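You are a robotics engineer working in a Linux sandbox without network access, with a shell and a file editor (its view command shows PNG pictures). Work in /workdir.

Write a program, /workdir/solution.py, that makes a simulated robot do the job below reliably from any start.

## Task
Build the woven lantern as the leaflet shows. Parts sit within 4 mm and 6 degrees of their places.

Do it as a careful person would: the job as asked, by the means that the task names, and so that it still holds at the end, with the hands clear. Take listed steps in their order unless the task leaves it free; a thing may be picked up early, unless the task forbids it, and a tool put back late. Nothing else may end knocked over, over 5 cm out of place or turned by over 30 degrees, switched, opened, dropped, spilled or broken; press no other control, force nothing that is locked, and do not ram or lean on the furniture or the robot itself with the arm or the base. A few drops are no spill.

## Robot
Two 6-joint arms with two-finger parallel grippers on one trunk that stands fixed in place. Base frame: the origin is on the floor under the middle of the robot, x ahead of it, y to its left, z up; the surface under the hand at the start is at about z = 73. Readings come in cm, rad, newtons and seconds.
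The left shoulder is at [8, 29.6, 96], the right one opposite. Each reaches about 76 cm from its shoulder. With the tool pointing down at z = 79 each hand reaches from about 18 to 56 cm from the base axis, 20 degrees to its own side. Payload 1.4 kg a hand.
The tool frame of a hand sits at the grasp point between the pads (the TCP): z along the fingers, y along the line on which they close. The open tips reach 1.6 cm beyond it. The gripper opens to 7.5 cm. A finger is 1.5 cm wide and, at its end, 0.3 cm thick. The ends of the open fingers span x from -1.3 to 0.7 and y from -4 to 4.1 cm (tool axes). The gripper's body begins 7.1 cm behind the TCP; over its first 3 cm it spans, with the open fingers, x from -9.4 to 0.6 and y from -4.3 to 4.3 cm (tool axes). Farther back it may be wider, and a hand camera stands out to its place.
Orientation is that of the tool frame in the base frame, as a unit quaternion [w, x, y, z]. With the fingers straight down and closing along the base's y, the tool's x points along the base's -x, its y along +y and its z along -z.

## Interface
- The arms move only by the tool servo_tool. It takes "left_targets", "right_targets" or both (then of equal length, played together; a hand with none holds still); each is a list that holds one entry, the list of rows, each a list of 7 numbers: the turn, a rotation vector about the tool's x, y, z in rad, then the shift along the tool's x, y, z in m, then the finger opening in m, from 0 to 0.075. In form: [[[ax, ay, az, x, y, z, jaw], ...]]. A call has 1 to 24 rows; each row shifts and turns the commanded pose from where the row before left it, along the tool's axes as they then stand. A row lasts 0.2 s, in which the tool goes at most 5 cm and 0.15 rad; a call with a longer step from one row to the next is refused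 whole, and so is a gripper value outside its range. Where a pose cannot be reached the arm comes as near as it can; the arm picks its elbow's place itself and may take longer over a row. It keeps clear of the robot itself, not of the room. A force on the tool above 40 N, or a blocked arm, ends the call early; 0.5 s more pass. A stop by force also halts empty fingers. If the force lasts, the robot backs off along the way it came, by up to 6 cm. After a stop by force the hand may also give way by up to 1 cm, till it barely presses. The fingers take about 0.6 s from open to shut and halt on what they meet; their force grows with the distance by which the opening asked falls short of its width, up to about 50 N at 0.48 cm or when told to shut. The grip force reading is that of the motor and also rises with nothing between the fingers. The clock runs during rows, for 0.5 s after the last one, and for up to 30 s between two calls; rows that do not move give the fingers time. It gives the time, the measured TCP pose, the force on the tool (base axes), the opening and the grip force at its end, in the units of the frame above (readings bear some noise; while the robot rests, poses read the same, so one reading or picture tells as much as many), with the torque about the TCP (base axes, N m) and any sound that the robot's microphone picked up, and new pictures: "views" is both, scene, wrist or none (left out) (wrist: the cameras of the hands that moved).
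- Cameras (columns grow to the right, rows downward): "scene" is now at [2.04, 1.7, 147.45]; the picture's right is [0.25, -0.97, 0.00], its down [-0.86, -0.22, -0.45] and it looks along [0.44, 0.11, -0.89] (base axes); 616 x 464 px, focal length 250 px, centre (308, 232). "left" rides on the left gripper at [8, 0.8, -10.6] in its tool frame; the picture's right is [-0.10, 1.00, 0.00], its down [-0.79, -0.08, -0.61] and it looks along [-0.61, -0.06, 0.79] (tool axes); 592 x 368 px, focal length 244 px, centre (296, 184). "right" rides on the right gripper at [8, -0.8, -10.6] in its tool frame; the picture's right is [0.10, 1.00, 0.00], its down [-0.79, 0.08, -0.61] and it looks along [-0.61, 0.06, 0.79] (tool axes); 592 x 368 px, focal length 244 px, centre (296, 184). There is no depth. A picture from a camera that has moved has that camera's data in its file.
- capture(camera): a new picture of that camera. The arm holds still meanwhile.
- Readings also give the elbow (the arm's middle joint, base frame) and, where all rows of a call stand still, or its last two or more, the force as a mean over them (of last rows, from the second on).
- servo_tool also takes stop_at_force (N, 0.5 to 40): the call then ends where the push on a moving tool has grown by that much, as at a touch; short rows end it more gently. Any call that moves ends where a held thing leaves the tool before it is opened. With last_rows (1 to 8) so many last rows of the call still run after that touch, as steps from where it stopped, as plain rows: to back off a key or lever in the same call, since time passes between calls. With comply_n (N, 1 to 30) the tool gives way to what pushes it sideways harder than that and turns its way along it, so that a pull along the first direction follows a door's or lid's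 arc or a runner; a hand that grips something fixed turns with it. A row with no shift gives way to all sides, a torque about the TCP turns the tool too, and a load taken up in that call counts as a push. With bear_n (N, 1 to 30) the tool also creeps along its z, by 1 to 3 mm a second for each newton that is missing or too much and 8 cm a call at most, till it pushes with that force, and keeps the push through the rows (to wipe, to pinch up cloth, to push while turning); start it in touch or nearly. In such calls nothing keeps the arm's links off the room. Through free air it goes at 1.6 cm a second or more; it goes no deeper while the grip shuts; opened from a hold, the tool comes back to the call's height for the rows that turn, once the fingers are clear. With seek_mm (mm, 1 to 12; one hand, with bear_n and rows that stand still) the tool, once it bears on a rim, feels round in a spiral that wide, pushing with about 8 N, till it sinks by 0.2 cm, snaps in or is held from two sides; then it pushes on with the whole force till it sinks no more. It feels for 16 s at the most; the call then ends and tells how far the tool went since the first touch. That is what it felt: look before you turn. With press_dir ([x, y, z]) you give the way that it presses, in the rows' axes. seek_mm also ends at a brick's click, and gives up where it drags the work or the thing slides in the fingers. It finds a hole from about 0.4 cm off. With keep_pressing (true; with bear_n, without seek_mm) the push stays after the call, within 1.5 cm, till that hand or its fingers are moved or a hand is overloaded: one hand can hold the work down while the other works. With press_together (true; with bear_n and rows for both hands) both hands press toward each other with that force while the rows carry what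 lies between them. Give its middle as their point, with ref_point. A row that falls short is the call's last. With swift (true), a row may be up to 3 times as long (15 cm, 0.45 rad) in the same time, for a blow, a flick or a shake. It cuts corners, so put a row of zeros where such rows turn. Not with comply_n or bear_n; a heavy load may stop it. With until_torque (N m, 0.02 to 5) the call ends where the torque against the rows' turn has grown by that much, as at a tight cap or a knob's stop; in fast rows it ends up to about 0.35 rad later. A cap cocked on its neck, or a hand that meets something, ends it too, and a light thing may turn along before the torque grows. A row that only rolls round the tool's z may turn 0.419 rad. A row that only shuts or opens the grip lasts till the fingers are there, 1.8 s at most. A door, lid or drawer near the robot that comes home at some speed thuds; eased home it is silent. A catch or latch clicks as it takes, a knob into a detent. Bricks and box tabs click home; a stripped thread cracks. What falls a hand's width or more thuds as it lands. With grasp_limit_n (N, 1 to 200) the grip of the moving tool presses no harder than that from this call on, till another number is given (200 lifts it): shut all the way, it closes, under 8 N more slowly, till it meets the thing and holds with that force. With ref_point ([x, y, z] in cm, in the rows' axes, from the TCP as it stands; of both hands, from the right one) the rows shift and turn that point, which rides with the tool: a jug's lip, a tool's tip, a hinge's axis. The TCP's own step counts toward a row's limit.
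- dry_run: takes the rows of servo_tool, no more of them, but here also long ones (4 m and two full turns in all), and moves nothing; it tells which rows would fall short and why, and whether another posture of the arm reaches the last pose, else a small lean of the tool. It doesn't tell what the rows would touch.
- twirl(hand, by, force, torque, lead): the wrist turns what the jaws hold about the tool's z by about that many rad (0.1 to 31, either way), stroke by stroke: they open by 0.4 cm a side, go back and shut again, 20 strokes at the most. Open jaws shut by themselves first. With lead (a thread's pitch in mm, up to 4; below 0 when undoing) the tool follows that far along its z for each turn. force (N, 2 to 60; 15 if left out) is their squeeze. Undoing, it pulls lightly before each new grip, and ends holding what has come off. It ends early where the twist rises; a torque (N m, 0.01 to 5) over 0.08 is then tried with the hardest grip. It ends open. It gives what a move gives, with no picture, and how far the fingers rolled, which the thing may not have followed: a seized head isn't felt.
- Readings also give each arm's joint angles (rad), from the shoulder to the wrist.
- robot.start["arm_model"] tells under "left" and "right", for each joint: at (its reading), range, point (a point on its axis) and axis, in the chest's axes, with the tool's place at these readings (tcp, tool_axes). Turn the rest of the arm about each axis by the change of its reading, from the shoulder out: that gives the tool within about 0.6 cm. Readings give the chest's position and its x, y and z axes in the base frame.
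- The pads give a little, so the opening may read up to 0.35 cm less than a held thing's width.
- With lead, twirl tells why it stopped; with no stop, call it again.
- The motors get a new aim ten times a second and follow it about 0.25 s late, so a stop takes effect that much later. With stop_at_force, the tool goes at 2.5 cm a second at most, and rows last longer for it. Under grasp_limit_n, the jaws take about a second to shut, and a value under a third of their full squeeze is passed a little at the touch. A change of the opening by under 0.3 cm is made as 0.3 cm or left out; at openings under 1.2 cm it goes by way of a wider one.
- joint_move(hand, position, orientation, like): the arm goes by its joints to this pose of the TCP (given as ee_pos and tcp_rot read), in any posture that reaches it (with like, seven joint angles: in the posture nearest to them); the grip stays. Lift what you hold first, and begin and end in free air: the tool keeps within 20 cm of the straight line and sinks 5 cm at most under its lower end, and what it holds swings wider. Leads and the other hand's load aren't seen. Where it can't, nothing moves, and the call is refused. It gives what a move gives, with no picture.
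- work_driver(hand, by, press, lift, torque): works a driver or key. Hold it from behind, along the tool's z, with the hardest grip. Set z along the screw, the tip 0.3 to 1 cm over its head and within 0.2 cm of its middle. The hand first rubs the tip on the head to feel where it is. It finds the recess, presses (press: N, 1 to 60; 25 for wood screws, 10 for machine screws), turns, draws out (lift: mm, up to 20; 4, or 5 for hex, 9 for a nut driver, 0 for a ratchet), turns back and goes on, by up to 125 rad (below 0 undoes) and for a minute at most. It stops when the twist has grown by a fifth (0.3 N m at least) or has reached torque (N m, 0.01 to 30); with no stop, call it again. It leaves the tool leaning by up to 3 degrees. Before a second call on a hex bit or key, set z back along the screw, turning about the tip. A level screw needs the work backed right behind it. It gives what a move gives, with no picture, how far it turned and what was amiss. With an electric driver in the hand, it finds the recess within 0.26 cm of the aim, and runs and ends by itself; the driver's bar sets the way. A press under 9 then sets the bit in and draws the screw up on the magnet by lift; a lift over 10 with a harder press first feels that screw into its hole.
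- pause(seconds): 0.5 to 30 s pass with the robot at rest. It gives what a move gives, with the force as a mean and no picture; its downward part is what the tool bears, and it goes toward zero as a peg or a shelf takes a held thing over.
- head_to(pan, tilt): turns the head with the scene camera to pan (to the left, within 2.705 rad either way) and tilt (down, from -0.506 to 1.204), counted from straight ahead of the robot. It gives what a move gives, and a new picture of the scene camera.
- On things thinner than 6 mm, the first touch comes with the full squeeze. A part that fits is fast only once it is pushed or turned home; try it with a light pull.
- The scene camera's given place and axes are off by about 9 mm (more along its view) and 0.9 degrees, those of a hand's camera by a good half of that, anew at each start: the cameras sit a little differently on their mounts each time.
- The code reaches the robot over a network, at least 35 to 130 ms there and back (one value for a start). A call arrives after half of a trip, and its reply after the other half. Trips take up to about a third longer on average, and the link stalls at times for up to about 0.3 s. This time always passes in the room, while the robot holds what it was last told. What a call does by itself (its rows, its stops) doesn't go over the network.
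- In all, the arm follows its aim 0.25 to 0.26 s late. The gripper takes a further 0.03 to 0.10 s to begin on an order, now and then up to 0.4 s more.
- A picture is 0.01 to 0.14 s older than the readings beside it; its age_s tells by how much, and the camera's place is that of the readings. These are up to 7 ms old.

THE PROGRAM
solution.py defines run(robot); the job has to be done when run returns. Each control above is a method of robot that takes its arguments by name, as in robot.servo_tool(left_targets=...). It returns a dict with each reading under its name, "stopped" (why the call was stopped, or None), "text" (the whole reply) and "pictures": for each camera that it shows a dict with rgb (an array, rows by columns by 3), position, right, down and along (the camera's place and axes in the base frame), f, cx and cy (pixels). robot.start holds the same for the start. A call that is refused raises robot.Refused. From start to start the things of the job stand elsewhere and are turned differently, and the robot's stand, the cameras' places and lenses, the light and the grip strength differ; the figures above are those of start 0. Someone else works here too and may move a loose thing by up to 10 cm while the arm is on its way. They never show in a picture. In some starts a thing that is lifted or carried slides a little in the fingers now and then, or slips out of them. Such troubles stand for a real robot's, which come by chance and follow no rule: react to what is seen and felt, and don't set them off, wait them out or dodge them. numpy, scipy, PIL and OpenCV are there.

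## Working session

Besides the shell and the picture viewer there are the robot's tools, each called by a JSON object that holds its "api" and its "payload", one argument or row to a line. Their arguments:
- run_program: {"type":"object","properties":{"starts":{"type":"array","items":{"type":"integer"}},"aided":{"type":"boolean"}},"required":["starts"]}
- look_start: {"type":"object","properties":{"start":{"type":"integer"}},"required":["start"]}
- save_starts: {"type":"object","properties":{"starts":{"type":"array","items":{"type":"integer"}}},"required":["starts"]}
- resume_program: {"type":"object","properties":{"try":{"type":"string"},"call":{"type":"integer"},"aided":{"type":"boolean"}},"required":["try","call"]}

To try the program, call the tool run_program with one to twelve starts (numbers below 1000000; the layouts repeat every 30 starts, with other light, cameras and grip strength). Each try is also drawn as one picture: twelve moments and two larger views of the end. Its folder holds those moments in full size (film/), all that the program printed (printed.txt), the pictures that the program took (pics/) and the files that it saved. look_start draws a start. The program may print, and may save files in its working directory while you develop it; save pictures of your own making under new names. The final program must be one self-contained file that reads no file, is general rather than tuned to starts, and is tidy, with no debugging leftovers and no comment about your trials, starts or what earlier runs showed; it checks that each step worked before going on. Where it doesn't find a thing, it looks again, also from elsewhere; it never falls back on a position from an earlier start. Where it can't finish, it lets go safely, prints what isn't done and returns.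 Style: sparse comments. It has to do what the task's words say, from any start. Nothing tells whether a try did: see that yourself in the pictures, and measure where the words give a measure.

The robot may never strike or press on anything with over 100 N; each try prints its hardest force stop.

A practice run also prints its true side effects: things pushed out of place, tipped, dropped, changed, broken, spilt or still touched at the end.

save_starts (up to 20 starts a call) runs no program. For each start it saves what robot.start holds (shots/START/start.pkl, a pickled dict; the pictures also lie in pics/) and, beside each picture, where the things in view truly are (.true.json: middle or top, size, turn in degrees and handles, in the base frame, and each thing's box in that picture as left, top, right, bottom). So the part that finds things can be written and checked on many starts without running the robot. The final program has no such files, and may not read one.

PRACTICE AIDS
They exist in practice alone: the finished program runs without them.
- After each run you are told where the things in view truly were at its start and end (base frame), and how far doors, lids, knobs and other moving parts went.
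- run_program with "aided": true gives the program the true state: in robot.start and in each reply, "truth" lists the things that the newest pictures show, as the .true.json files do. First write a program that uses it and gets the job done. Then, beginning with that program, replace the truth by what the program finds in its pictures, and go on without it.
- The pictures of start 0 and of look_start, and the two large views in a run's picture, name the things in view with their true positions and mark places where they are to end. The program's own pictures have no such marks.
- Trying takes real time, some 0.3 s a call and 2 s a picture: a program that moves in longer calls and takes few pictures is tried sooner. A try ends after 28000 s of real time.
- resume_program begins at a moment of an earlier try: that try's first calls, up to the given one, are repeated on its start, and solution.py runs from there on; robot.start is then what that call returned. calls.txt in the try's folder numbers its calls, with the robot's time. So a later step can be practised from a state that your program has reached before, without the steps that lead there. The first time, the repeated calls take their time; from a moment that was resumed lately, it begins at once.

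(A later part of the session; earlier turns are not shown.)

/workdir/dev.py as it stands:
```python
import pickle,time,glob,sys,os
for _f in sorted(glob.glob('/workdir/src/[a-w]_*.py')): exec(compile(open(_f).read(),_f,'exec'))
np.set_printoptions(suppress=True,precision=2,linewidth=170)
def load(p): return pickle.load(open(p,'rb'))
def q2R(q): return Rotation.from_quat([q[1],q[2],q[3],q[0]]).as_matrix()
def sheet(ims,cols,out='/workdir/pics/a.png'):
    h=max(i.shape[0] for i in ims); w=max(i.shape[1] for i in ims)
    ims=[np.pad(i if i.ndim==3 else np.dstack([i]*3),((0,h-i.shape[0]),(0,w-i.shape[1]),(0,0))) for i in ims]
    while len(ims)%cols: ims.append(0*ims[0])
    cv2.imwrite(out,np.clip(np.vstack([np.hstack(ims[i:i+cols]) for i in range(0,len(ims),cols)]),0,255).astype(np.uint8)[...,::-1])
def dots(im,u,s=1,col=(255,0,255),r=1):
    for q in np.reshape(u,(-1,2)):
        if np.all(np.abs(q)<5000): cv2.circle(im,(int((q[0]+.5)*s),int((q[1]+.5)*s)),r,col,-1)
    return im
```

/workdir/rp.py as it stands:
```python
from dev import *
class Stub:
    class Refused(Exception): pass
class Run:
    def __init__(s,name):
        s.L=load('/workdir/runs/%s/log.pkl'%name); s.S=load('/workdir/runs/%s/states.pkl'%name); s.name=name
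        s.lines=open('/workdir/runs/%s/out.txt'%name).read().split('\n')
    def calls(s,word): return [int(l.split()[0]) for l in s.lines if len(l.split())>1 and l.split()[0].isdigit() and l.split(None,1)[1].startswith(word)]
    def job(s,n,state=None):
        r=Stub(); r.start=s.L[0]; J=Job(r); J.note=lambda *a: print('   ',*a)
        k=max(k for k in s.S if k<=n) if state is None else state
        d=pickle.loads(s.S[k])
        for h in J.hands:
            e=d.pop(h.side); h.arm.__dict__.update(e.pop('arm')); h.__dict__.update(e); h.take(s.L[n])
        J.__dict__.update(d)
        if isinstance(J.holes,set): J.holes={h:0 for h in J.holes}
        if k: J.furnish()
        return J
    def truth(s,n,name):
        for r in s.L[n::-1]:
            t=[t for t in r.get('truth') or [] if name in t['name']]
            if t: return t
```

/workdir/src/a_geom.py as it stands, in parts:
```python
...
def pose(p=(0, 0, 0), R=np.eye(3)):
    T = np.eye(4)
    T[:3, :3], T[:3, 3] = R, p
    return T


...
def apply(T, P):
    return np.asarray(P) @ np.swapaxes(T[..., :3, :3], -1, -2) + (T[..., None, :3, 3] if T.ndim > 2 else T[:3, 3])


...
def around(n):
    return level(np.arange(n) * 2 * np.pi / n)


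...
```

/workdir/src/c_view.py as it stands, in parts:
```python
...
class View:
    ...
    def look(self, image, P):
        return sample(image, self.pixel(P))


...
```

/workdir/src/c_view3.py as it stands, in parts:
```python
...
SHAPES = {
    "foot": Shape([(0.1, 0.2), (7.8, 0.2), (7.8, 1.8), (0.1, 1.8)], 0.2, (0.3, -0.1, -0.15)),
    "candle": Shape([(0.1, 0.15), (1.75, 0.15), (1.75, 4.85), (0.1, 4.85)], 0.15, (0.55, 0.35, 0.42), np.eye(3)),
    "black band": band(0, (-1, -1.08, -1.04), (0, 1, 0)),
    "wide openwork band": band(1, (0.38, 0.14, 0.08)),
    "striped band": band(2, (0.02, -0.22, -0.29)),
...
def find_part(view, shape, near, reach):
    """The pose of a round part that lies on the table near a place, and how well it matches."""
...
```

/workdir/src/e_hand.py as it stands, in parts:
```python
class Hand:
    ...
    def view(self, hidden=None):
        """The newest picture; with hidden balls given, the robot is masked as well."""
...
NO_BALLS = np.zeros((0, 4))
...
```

```bash
cd /workdir; cat > lg.sh <<'EOF'
grep -vE "^[0-9]+ (sight|   in|   top|   at|   stack|rack|STEP|offer|locate|zero|held|anchor|off|pick|count|over|ring|stray\?$2)" runs/$1/out.txt | cut -c1-${3:-150}
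EOF
bash lg.sh 031_start66 '|survey' | head -50; echo; bash lg.sh 031_start73 | head -24
```

```text
9 bearings [41.88 13.57 75.  ] [ 43.32 -13.05  76.45] [ 1.08 -0.03  0.  ] ['candle', 'narrow openwork band', 'wide openwork band', 'crown', 'striped b
28 candle [-0.1   0.03  0.05] 0.81
62 SLIP rib [41.43 -5.59 97.83]
63 TROUBLE add_rib the rib is not in the fingers
70 foot [ 0.    0.    0.    0.16  0.02 -0.06] 0.8883928571428571
75 stray left 0.63 1.4 [41.14 -6.57 77.08 37.41 11.1  75.85]
  # 184 servo_tool None ['heard: thud, thud']
184 SLIP rib [ 39.44   8.93 106.8 ]
185 TROUBLE add_rib the rib is not in the fingers
190 foot [ 0.    0.01  0.   -0.01  0.09 -0.07] 0.8616071428571429
197 stray right 0.41 0.88 [59.31 -7.98 73.33 42.47 -1.4  74.01]
376 SLIP black band [41.68 39.37 87.02]
377 TROUBLE add_ring the black band is not in the fingers
383 foot [ 0.    0.    0.    0.06 -0.02 -0.13] 0.5580357142857143
410 TROUBLE add_ring the black band is nowhere to be seen
416 foot [ 0.    0.    0.    0.14  0.01 -0.17] 0.5491071428571429
443 TROUBLE add_ring the black band is nowhere to be seen
449 foot [ 0.    0.   -0.    0.06  0.01 -0.22] 0.5580357142857143
476 TROUBLE add_ring the black band is nowhere to be seen
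482 foot [ 0.    0.    0.    0.21 -0.01 -0.11] 0.5401785714285714
509 TROUBLE add_ring the black band is nowhere to be seen
515 foot [ 0.01  0.   -0.    0.18  0.02 -0.11] 0.5223214285714286
542 TROUBLE add_ring the black band is nowhere to be seen

9 bearings [46.89 19.31 75.  ] [48.12 -7.92 76.45] [-1.11  1.71  0.  ] ['crown', 'narrow openwork band', 'wide openwork band', 'candle', 'striped band
11 TROUBLE add_candle the candle is not under the hand
16 survey {'crown': array([27.2, -5.2]), 'narrow openwork band': array([55.2, 58.4]), 'candle': array([36. ,  9.2]), 'wide openwork band': array([51.6
17 foot [ 0.    0.01  0.    0.1   0.08 -0.17] 0.9776785714285714
24 SLIP candle [35.87  9.77 81.29]
25 TROUBLE add_candle the candle is not in the fingers
30 survey {'crown': array([27.6, -5.6]), 'narrow openwork band': array([55.2, 58.4]), 'wide openwork band': array([51.6, 37.2]), 'striped band': array
31 foot [ 0.    0.    0.    0.01  0.01 -0.15] 0.9732142857142857
52 candle [ 0.06 -0.2   0.13] 0.27
53 candle [0.21 0.03 0.16] 0.26
54 candle [-0.19 -0.2   0.01] 0.28
54 TROUBLE add_candle the candle does not stand in the ring
59 survey {'crown': array([27.6, -5.6]), 'narrow openwork band': array([55.2, 58.4]), 'wide openwork band': array([51.6, 37.2]), 'striped band': array
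60 foot [ 0.    0.   -0.   -0.02  0.01 -0.19] 0.9866071428571429
64 survey {'crown': array([27.2, -5.6]), 'narrow openwork band': array([55.2, 58.4]), 'wide openwork band': array([51.6, 37.2]), 'striped band': array
65 survey {}
66 survey {}
67 survey {}
68 survey {}
69 survey {}
70 survey {}
71 survey {'candle': array([64.8, 39.2])}
71 TROUBLE add_candle the candle is out of reach
76 survey {'crown': array([27.6, -5.2]), 'narrow openwork band': array([55.2, 58.4]), 'wide openwork band': array([51.6, 37.2]), 'striped band': array
```

```bash
cd /workdir && sed -n '/^31 foot/,/^52 candle/p' runs/031_start73/out.txt | grep -v "   in" | cut -c1-150; cat > t36.py <<'EOF'
from rp import *
R=Run('031_start73'); ims=[]
for n in (24,25,32,33,37,38,39,45,50,51,52,54):
    t=R.truth(n,'candle')[0]; print(n,t['centre'],t.get('tilt'),t['yaw'],list(R.L[n]['pictures']))
P=[n for n in range(32,56) if 'left' in R.L[n]['pictures']]; print(P)
ims=[R.L[n]['pictures']['left']['rgb'][:300,100:500] for n in P[:2]+P[3:4]+P[-3:-2]]
R=Run('031_start66'); print(R.truth(400,'black lantern band'))
P=[n for n in range(384,410) if 'left' in R.L[n]['pictures'] and any('black lantern band' in t['name'] for t in R.L[n].get('truth') or [])]; print(P)
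ims+=[R.L[n]['pictures']['left']['rgb'][:300,100:500] for n in (P[len(P)//2],P[-2])]
sheet(ims,3)
EOF
python3 t36.py
```

```text
31 foot [ 0.    0.    0.    0.01  0.01 -0.15] 0.9732142857142857
32 count [] []
33 locate left candle [-0.36  1.16 -0.03] 0.7145717150709603
34 pick left candle [ 0.14  0.17 -0.05] 0.74 -32.522291376196975 19.999999999999996
37 held candle 3.55 [ 0.    0.   -0.   -0.79 -0.17  1.23] 0.57
38 held candle 3.55 [-0.   -0.01  0.   -0.11 -0.24  0.16] 0.57
38 ring [ 0.    0.01 -0.   -0.17 -0.09 -0.11] 0.98
52 candle [ 0.06 -0.2   0.13] 0.27
24 [32.3, 13.2, 74.9] 90 44.0 []
25 [32.3, 13.2, 74.9] 90 44.0 []
32 [32.3, 13.2, 74.9] 90 44.0 ['left']
33 [32.3, 13.2, 74.9] 90 44.0 ['left']
37 [32.6, 13.0, 79.4] 90 53.0 ['left']
38 [45.8, 19.4, 80.8] 91 72.0 ['left']
39 [45.7, 19.5, 80.6] 90 72.0 []
45 [45.5, 19.6, 78.8] 90 71.0 []
50 [45.5, 19.6, 78.0] 90 71.0 []
51 [45.2, 19.6, 77.9] 75 45.0 []
52 [45.2, 19.6, 77.9] 75 45.0 ['left']
54 [45.2, 19.6, 77.9] 75 45.0 ['left']
[32, 33, 34, 37, 38, 52, 53, 54]
[{'name': 'black lantern band', 'centre': [41.2, 45.3, 76.0], 'size': [14.4, 14.4, 2.9], 'yaw': -126.0, 'tilt': 13, 'foot_top_z': [72.4, 79.6]}]
[384, 385, 386, 391, 392, 393, 394, 395, 396, 397, 398, 399, 400, 401, 402, 408, 409]
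```

View /workdir/pics/a.png

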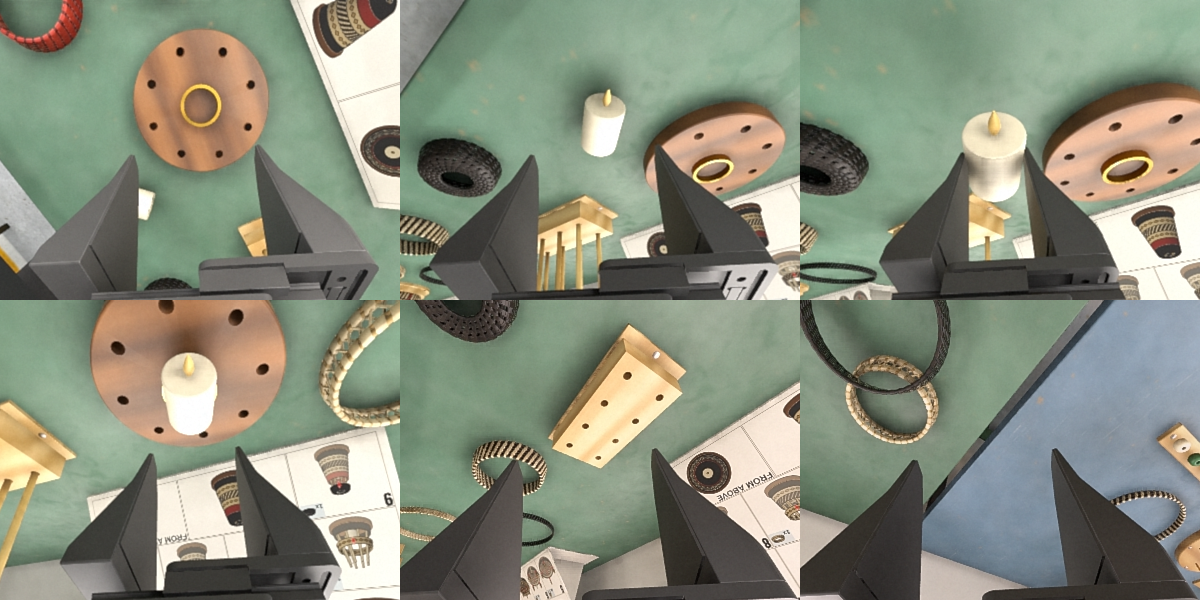

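```bash
cd /workdir
cat runs/0{24,25,26,27,28,29,30,31}*/out.txt | python3 -c "
import sys,re,collections
d=collections.defaultdict(list)
for l in sys.stdin:
    m=re.match(r'\d+ (locate|pick) \w+ ([a-z ]+) \[.*\] ([-\d.]+)',l)
    if m: d[m[2],m[1]].append(round(float(m[3]),2))
for k in sorted(d): print(k,sorted(d[k])[:7],len(d[k]))
"
cat > t42.py <<'EOF'
from rp import *
import os
for name in sorted(os.listdir('runs')):
    if not os.path.exists('runs/%s/states.pkl'%name) or name<'024' or name[:3]=='030': continue
    R=Run(name); o=[]
    for l in R.lines:
        w=l.split()
        if w[1:2] in(['locate'],['pick']) and w[3]=='candle':
            n=int(w[0]); J=R.job(n); v=getattr(J,w[2]).view(NO_BALLS)
            if not getattr(J,w[2]).calibrated: continue
            t=R.truth(n,'candle')[0]; T,s=find_part(v,SHAPES['candle'],pose([*t['centre'][:2],73]),4)
            y=v.cane/(v.rgb[...,1]+8); o.append('%.2f:%s'%(s,np.nanmax(v.look(y,apply(T,5.6*Z+np.vstack([0*Z,0.2*around(6)])))).round(2)))
            if len(o)==1: o.append('(%.2f)'%np.nanmean(v.look(y,apply(J.foot,4.5*around(12)))))
    print(name,*o)
EOF
python3 t42.py 2>&1 | grep -v Warn
```

```text
('black band', 'locate') [0.7, 0.79, 0.8, 0.82, 0.85, 0.85, 0.86] 9
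('black band', 'pick') [0.03, 0.5, 0.58, 0.64, 0.64, 0.67, 0.67] 9
('candle', 'locate') [0.29, 0.45, 0.48, 0.49, 0.71, 0.8, 0.87] 24
('candle', 'pick') [0.15, 0.74, 0.8, 0.85, 0.86, 0.87, 0.9] 20
('crown', 'locate') [0.91, 0.92, 0.93, 0.93, 0.96, 0.98, 0.98] 7
('crown', 'pick') [0.59, 0.88, 0.89, 0.9, 0.91, 0.91, 0.96] 7
('narrow openwork band', 'locate') [0.72, 0.82, 0.84, 0.85, 0.86, 0.94, 0.95] 7
('narrow openwork band', 'pick') [0.71, 0.75, 0.8, 0.81, 0.82, 0.86, 0.86] 7
('red band', 'locate') [0.74, 0.81, 0.84, 0.85, 0.85, 0.86, 0.86] 7
('red band', 'pick') [0.59, 0.76, 0.76, 0.78, 0.8, 0.81, 0.84] 7
('striped band', 'locate') [0.64, 0.68, 0.72, 0.72, 0.73, 0.73, 0.73] 11
('striped band', 'pick') [0.5, 0.55, 0.56, 0.59, 0.6, 0.62, 0.62] 11
('wide openwork band', 'locate') [0.82, 0.84, 0.85, 0.87, 0.87, 0.88, 0.93] 7
('wide openwork band', 'pick') [0.6, 0.64, 0.64, 0.71, 0.79, 0.79, 0.82] 7
  if len(o)==1: o.append('(%.2f)'%np.nanmean(v.look(y,apply(J.foot,4.5*around(12)))))
  y=v.cane/(v.rgb[...,1]+8); o.append('%.2f:%s'%(s,np.nanmax(v.look(y,apply(T,5.6*Z+np.vstack([0*Z,0.2*around(6)])))).round(2)))
024_start1 0.99:0.23 (nan) 0.72:0.22 0.27:nan 0.29:-0.2 0.00:nan 0.00:nan
024_start5 0.93:0.25 (-0.07) 0.92:0.25 0.87:0.26 0.87:0.29
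025_start31 0.99:0.27 (nan) 0.97:0.31
025_start53 0.96:0.26 (-0.07) 0.96:0.27
026_start39 0.97:0.27 (0.12) 0.99:0.28
026_start48 0.97:0.28 (nan) 0.96:0.28
027_start44 0.92:0.25 (nan) 0.90:0.27
027_start83 0.95:0.26 (-0.06) 0.95:0.29
028_start35 0.96:0.23 (-0.08) 0.92:0.26 0.87:0.27 0.90:0.27
028_start37 0.94:0.31 (-0.08) 0.95:0.28
029_start50 0.94:0.26 (-0.09) 0.86:0.24 0.93:0.28 0.94:0.34
029_start59 0.98:0.23 (-0.07) 0.99:0.28
031_start66 0.99:0.27 (-0.10) 1.00:0.29
031_start73 0.90:0.25 (-0.08) 0.93:0.27 0.92:0.26 0.95:0.27 0.72:-0.27 0.74:-0.27
```

```bash
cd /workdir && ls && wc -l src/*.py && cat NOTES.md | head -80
```

```text
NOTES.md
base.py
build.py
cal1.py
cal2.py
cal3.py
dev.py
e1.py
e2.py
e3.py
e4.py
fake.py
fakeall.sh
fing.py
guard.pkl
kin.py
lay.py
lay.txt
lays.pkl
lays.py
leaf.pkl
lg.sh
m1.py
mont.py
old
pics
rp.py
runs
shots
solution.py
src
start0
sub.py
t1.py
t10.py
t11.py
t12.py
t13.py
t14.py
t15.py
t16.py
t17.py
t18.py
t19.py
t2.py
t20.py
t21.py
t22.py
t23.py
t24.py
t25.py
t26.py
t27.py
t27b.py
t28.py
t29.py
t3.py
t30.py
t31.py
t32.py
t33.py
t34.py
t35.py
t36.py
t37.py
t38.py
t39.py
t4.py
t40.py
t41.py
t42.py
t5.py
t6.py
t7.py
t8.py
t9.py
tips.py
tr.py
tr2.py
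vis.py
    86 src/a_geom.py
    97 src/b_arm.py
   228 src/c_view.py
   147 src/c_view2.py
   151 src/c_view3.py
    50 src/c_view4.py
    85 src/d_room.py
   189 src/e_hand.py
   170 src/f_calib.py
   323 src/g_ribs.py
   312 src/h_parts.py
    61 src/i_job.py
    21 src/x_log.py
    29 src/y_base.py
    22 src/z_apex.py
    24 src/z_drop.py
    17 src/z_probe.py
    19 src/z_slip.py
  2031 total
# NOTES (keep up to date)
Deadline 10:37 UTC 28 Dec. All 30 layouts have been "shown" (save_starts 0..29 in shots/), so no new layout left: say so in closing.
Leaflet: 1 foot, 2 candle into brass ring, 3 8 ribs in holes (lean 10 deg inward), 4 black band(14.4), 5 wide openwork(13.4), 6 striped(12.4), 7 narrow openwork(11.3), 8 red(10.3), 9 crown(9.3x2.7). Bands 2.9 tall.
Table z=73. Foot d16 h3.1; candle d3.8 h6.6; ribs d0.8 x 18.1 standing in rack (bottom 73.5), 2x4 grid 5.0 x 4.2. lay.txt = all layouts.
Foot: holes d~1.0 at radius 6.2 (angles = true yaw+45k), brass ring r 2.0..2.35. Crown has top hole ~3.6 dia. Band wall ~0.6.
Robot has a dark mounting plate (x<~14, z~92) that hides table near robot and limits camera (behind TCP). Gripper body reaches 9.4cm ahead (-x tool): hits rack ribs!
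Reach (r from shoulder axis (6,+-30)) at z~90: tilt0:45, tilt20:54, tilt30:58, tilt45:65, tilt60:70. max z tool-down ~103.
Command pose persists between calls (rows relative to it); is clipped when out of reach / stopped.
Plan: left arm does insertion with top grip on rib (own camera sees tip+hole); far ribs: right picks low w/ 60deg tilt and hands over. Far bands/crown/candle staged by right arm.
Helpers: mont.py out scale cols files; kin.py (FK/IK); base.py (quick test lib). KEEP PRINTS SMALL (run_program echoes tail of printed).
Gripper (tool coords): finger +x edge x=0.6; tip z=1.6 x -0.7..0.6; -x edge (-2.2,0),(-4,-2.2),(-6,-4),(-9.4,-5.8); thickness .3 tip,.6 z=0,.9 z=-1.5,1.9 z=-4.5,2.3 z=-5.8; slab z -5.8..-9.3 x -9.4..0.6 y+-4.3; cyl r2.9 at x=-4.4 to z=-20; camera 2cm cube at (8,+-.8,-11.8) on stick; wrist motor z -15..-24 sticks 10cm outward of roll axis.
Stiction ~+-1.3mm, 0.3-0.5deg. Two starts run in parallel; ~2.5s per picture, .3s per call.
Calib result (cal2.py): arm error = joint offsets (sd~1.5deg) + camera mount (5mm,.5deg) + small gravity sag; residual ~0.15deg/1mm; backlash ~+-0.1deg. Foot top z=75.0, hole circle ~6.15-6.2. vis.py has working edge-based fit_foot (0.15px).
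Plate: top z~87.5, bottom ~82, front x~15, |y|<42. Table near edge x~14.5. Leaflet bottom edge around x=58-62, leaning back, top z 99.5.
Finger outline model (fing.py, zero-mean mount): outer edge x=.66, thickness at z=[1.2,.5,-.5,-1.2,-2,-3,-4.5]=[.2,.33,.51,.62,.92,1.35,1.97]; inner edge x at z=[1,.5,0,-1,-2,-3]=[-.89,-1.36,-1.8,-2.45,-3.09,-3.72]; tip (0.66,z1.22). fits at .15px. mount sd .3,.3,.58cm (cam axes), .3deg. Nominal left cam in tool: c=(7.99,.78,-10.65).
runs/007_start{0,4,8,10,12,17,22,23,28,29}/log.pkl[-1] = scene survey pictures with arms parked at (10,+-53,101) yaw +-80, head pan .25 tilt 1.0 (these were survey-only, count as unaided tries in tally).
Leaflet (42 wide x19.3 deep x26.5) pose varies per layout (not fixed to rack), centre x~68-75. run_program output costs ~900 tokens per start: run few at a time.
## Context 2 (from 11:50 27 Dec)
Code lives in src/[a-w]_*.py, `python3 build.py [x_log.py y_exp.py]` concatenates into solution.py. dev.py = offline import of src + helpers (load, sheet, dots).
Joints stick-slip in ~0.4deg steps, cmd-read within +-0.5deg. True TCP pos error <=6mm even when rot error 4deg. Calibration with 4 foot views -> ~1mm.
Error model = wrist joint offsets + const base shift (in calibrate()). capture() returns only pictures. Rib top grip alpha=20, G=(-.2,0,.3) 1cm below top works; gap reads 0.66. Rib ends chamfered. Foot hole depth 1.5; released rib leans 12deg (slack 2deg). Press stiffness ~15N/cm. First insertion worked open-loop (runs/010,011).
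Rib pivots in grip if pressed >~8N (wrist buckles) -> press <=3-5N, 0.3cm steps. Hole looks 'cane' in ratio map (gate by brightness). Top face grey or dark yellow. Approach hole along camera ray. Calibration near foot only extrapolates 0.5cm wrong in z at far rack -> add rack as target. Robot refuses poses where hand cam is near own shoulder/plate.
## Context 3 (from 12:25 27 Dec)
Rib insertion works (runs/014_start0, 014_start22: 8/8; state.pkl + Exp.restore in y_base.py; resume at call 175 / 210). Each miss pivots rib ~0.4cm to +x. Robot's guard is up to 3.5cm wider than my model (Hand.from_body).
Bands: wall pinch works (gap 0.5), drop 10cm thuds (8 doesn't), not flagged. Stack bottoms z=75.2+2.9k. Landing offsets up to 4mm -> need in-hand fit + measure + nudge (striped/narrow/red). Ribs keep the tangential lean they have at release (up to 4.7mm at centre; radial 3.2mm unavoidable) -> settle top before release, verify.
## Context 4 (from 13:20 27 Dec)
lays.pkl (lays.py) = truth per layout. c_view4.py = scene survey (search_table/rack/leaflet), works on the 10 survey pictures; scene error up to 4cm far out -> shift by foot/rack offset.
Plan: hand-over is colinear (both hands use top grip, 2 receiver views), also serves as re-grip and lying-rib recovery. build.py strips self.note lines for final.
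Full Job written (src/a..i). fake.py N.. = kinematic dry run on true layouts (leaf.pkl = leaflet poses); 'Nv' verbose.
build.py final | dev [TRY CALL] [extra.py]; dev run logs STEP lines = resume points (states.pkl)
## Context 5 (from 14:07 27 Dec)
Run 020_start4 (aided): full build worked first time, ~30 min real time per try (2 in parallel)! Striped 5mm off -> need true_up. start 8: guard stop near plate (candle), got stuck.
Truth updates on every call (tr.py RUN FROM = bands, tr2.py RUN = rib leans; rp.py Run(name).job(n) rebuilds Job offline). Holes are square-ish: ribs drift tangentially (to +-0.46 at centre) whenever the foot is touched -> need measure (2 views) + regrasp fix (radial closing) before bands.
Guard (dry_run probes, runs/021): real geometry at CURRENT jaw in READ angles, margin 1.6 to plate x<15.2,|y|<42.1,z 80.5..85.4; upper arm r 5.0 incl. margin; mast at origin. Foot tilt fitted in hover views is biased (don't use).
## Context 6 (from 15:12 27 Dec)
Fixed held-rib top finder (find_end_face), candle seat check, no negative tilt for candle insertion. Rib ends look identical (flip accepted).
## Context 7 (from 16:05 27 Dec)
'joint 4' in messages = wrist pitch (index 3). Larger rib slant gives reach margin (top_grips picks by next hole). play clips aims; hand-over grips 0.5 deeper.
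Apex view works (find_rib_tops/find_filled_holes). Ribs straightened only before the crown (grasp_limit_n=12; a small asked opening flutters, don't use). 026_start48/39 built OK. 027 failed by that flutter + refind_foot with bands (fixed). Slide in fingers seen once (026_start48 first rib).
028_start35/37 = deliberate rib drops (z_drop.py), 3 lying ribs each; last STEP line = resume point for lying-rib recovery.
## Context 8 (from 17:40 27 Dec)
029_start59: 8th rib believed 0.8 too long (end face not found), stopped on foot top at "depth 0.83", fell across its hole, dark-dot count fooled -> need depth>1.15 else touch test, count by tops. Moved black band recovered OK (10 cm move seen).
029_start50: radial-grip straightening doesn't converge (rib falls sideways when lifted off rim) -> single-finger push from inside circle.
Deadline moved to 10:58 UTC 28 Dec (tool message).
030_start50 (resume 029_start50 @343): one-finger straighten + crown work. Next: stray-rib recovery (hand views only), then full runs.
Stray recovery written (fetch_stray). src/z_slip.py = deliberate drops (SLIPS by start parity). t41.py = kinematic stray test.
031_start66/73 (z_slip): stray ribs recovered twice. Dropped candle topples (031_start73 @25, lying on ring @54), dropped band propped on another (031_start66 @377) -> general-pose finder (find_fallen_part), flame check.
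```

```bash
cd /workdir && cat src/c_view3.py
```

```text
class Shape:
    """A round part: all that lies within `skin` of its profile, a chain of (radius, height) points.

    Its tint is its colour against the table's, on a log scale; the mix of colours rises at its edge.
    """

    def __init__(self, profile, skin, tint, mix=(-1, 1, 0)):
        self.profile, self.skin, self.tint, self.mix = np.array(profile, float), skin, tint, np.float32(mix)
        self.radius, self.height = self.profile.max(0) + skin

    def hoops(self, step):
        return np.vstack([line(a, b, step)[:-1] for a, b in zip(self.profile, self.profile[1:])] + [self.profile[-1]])

    def distance(self, P):
        flat = np.stack([np.linalg.norm(P[..., :2], axis=-1), P[..., 2]], -1)
        return np.min([rod(a, b, self.skin)(flat) for a, b in zip(self.profile, self.profile[1:])], 0)

    def solid(self, T):
        return lambda P: self.distance(apply(inv(T), P))

    def balls(self, T):
        P = np.vstack([z * Z + r * around(int(5 * r) + 1) for r, z in self.hoops(2.5)])
        return np.c_[apply(T, P), np.full(len(P), self.skin + 0.1)]

    def edges(self, eye, n=64, step=3.0):
        """Points of the silhouette, tangents, and directions that lead off the part."""
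        r, z = self.hoops(min(step, self.radius / 2)).T[..., None, None]
        centres = (r * around(n) + z * Z).reshape(-1, 3)
        along, ray = np.cross(Z, centres), unit(centres - eye)
        off = unit(np.cross(along, ray) + 1e-9)
        P, along, ray, off = (np.r_[a, b] for a, b in ((centres, centres), (along, along), (ray, ray), (off, -off)))
        P = P + self.skin * off
        depths = line(-2 * self.radius - 2, 2 * self.radius + 2, 0.3)[:, None, None]
        seen = self.distance(P + depths * ray).min(0) > -0.015
        seen &= self.distance(P + 0.25 * off + depths * ray).min(0) > 0.15
        return P[seen], unit(along[seen] + 1e-9), off[seen]

    def outline(self, view, eye, reach):
        yield (view.rgb @ self.mix, 10, *self.edges(eye))

    def template(self, eye):
        """Points that lie just inside the silhouette, and points just outside it."""
        P, _, off = self.edges(eye, 32)
        return P - (0.7 if self.profile[-1, 0] < 1 else 0.3) * off, P + 0.7 * off


def band(k, *looks):
    return Shape([(6.93 - 0.513 * k, 0.26), (6.52 - 0.513 * k, 2.64)], 0.255, *looks)


SHAPES = {
    "foot": Shape([(0.1, 0.2), (7.8, 0.2), (7.8, 1.8), (0.1, 1.8)], 0.2, (0.3, -0.1, -0.15)),
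    "candle": Shape([(0.1, 0.15), (1.75, 0.15), (1.75, 4.85), (0.1, 4.85)], 0.15, (0.55, 0.35, 0.42), np.eye(3)),
    "black band": band(0, (-1, -1.08, -1.04), (0, 1, 0)),
    "wide openwork band": band(1, (0.38, 0.14, 0.08)),
    "striped band": band(2, (0.02, -0.22, -0.29)),
    "narrow openwork band": band(3, (0.35, 0.1, 0.04)),
    "red band": band(4, (0.06, -0.68, -0.67)),
    "crown": Shape([(4.38, 0.27), (4.1, 1.8), (3.4, 2.35), (0.1, 2.43)], 0.27, (-0.8, -0.95, -0.88), (0, 1, 0)),
}
STACK = list(SHAPES)[2:]


def spots_in(x0, x1, y0, y1, step):
    return np.mgrid[x0:x1:step, y0:y1:step, TABLE:TABLE + 1].reshape(3, -1).T


def matcher(view, tint):
    """A function that picks the spot where a thing of this tint best fills some points and leaves others bare."""
    def unlike(colour):
        amiss = colour - tint
        return 0.6 * np.maximum(np.abs(amiss.mean(-1)) - 0.12, 0) + 3 * np.maximum(amiss.std(-1) - 0.04, 0)

    in_the_way = view.thing * np.clip(1.5 - 6 * unlike(view.tint), 0.5, 1.5)
    image = np.dstack([np.isfinite(view.thing), view.thing, in_the_way, view.tint])
    image = np.pad(np.nan_to_num(image).astype(np.float32), ((1, 1), (1, 1), (0, 0)))

    def mean(P):
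        u = np.clip(view.pixel(P) + 1.5, 0, np.array(image.shape[1::-1]) - 1).astype(int)
        means = image[u[..., 1], u[..., 0]].mean(1)
        return means[:, 1:] / np.maximum(means[:, :1], 0.01), np.minimum(means[:, 0] / 0.6, 1)

    def best(spots, inside, outside):
        (filled, known), (bare, also_known) = mean(spots[:, None] + inside), mean(spots[:, None] + outside)
        score = (filled[:, 0] - bare[:, 1] - unlike(filled[:, 2:])) * known * also_known
        return score.max(), spots[score.argmax()]

    return best


def find_part(view, shape, near, reach):
    """The pose of a round part that lies on the table near a place, and how well it matches."""
    x, y, _ = spot = near[:3, 3]
    best = matcher(view, shape.tint)
    for width in (reach, 1):
        score, spot = best(spots_in(x - width, x + width, y - width, y + width, 0.2), *shape.template(view.eye - spot))
        x, y, _ = spot
    T = fit_outline([view], pose(spot), shape.outline, (8, 5, 3), [1e-3] * 3 + [1, 1, 0.01])[0]
    T, _, quality = fit_outline([view], T, shape.outline, (3, 2), [0.005] * 3 + [0.3, 0.3, 0.1])
    return pose(T[:3, 3]), (score + quality) / 2


def find_held_part(view, shape, held):
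    """A held part's pose in the tool frame, which is the view's frame, and the fit's quality."""
    def fit(reaches, tilt, shift):
        spread = [0.005, 0.012, 0.005, shift, 0.1, shift] if shape.radius < 3 else [tilt] * 3 + [shift] * 3
        return fit_outline([view], held, shape.outline, reaches, spread, shape.height / 2 * Z)[::2]

    near, far = fit((7, 4, 3, 3), 0.015, 0.3), fit((16, 10, 6, 4, 3, 3), 0.1, 1)
    return far if far[1] > near[1] + 0.15 else near


def search_table(view, names):
    """The poses of those parts that are seen; no two are given the same place."""
    matches, tile = [], spots_in(0, 12, 0, 12, 0.4) * [1, 1, 0]
    for name in names:
        best = matcher(view, SHAPES[name].tint)
        for corner in spots_in(14, 74, -54, 78, 12):
            inside, outside = SHAPES[name].template(view.eye - corner - [6, 6, 0])
            if len(inside) > 8:
                matches.append((*best(corner + tile, inside, outside), name))
    found = {}
    for score, spot, name in sorted(matches, key=lambda match: -match[0]):
        apart = all(np.linalg.norm(spot - T[:3, 3]) > SHAPES[other].radius for other, T in found.items())
        if score > 0.6 and apart and name not in found:
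            found[name] = pose(spot)
    return found


def search_rack(view):
    corners = np.sign(around(8)[1::2])
    border = np.vstack([line(a, b, 0.25) for a, b in zip(corners, np.roll(corners, 1, 0))])
    inside, outside = border * (RACK_BLOCK - 0.8) + 3 * Z, border * (RACK_PLATE + 1.5) + Z
    score, spot = matcher(view, (0.55, 0.22, 0.08))(spots_in(25, 65, -40, 40, 0.5), inside, outside)
    return pose([*spot[:2], RACK_TOP]) if score > 0.4 else None


def search_leaflet(view):
    """The leaflet's pose: the origin is in the middle of its lower edge, x toward its back."""
    up = np.linspace(1, 10, 10)[:, None] * LEAFLET_UP
    edges = (line(-20 * Y, 20 * Y, 1.2), Y, -LEAFLET_UP), (21 * Y + up, LEAFLET_UP, Y), (-21 * Y + up, LEAFLET_UP, -Y)
    P, along, out = (np.vstack([edge[i] + (i > 0) * 0 * edge[0] for edge in edges]) for i in range(3))
    best, spots, matches = matcher(view, (0.5, 0.3, 0.42)), spots_in(44, 72, -10, 55, 0.7), []
    for yaw in np.arange(-0.6, 0.61, 0.04):
        R = turn(yaw * Z)
        matches.append((*best(spots, (P - 0.9 * out) @ R.T, (P + 1.2 * out) @ R.T), R))
    score, spot, R = max(matches, key=lambda match: match[0])
    outline = lambda *_: [(-view.red, 20, P, along, out)]
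    return fit_outline([view], pose(spot, R), outline, (4, 3), [1e-4, 1e-4, 0.1, 1, 1, 1e-3])[0] if score > 0.4 else None
```

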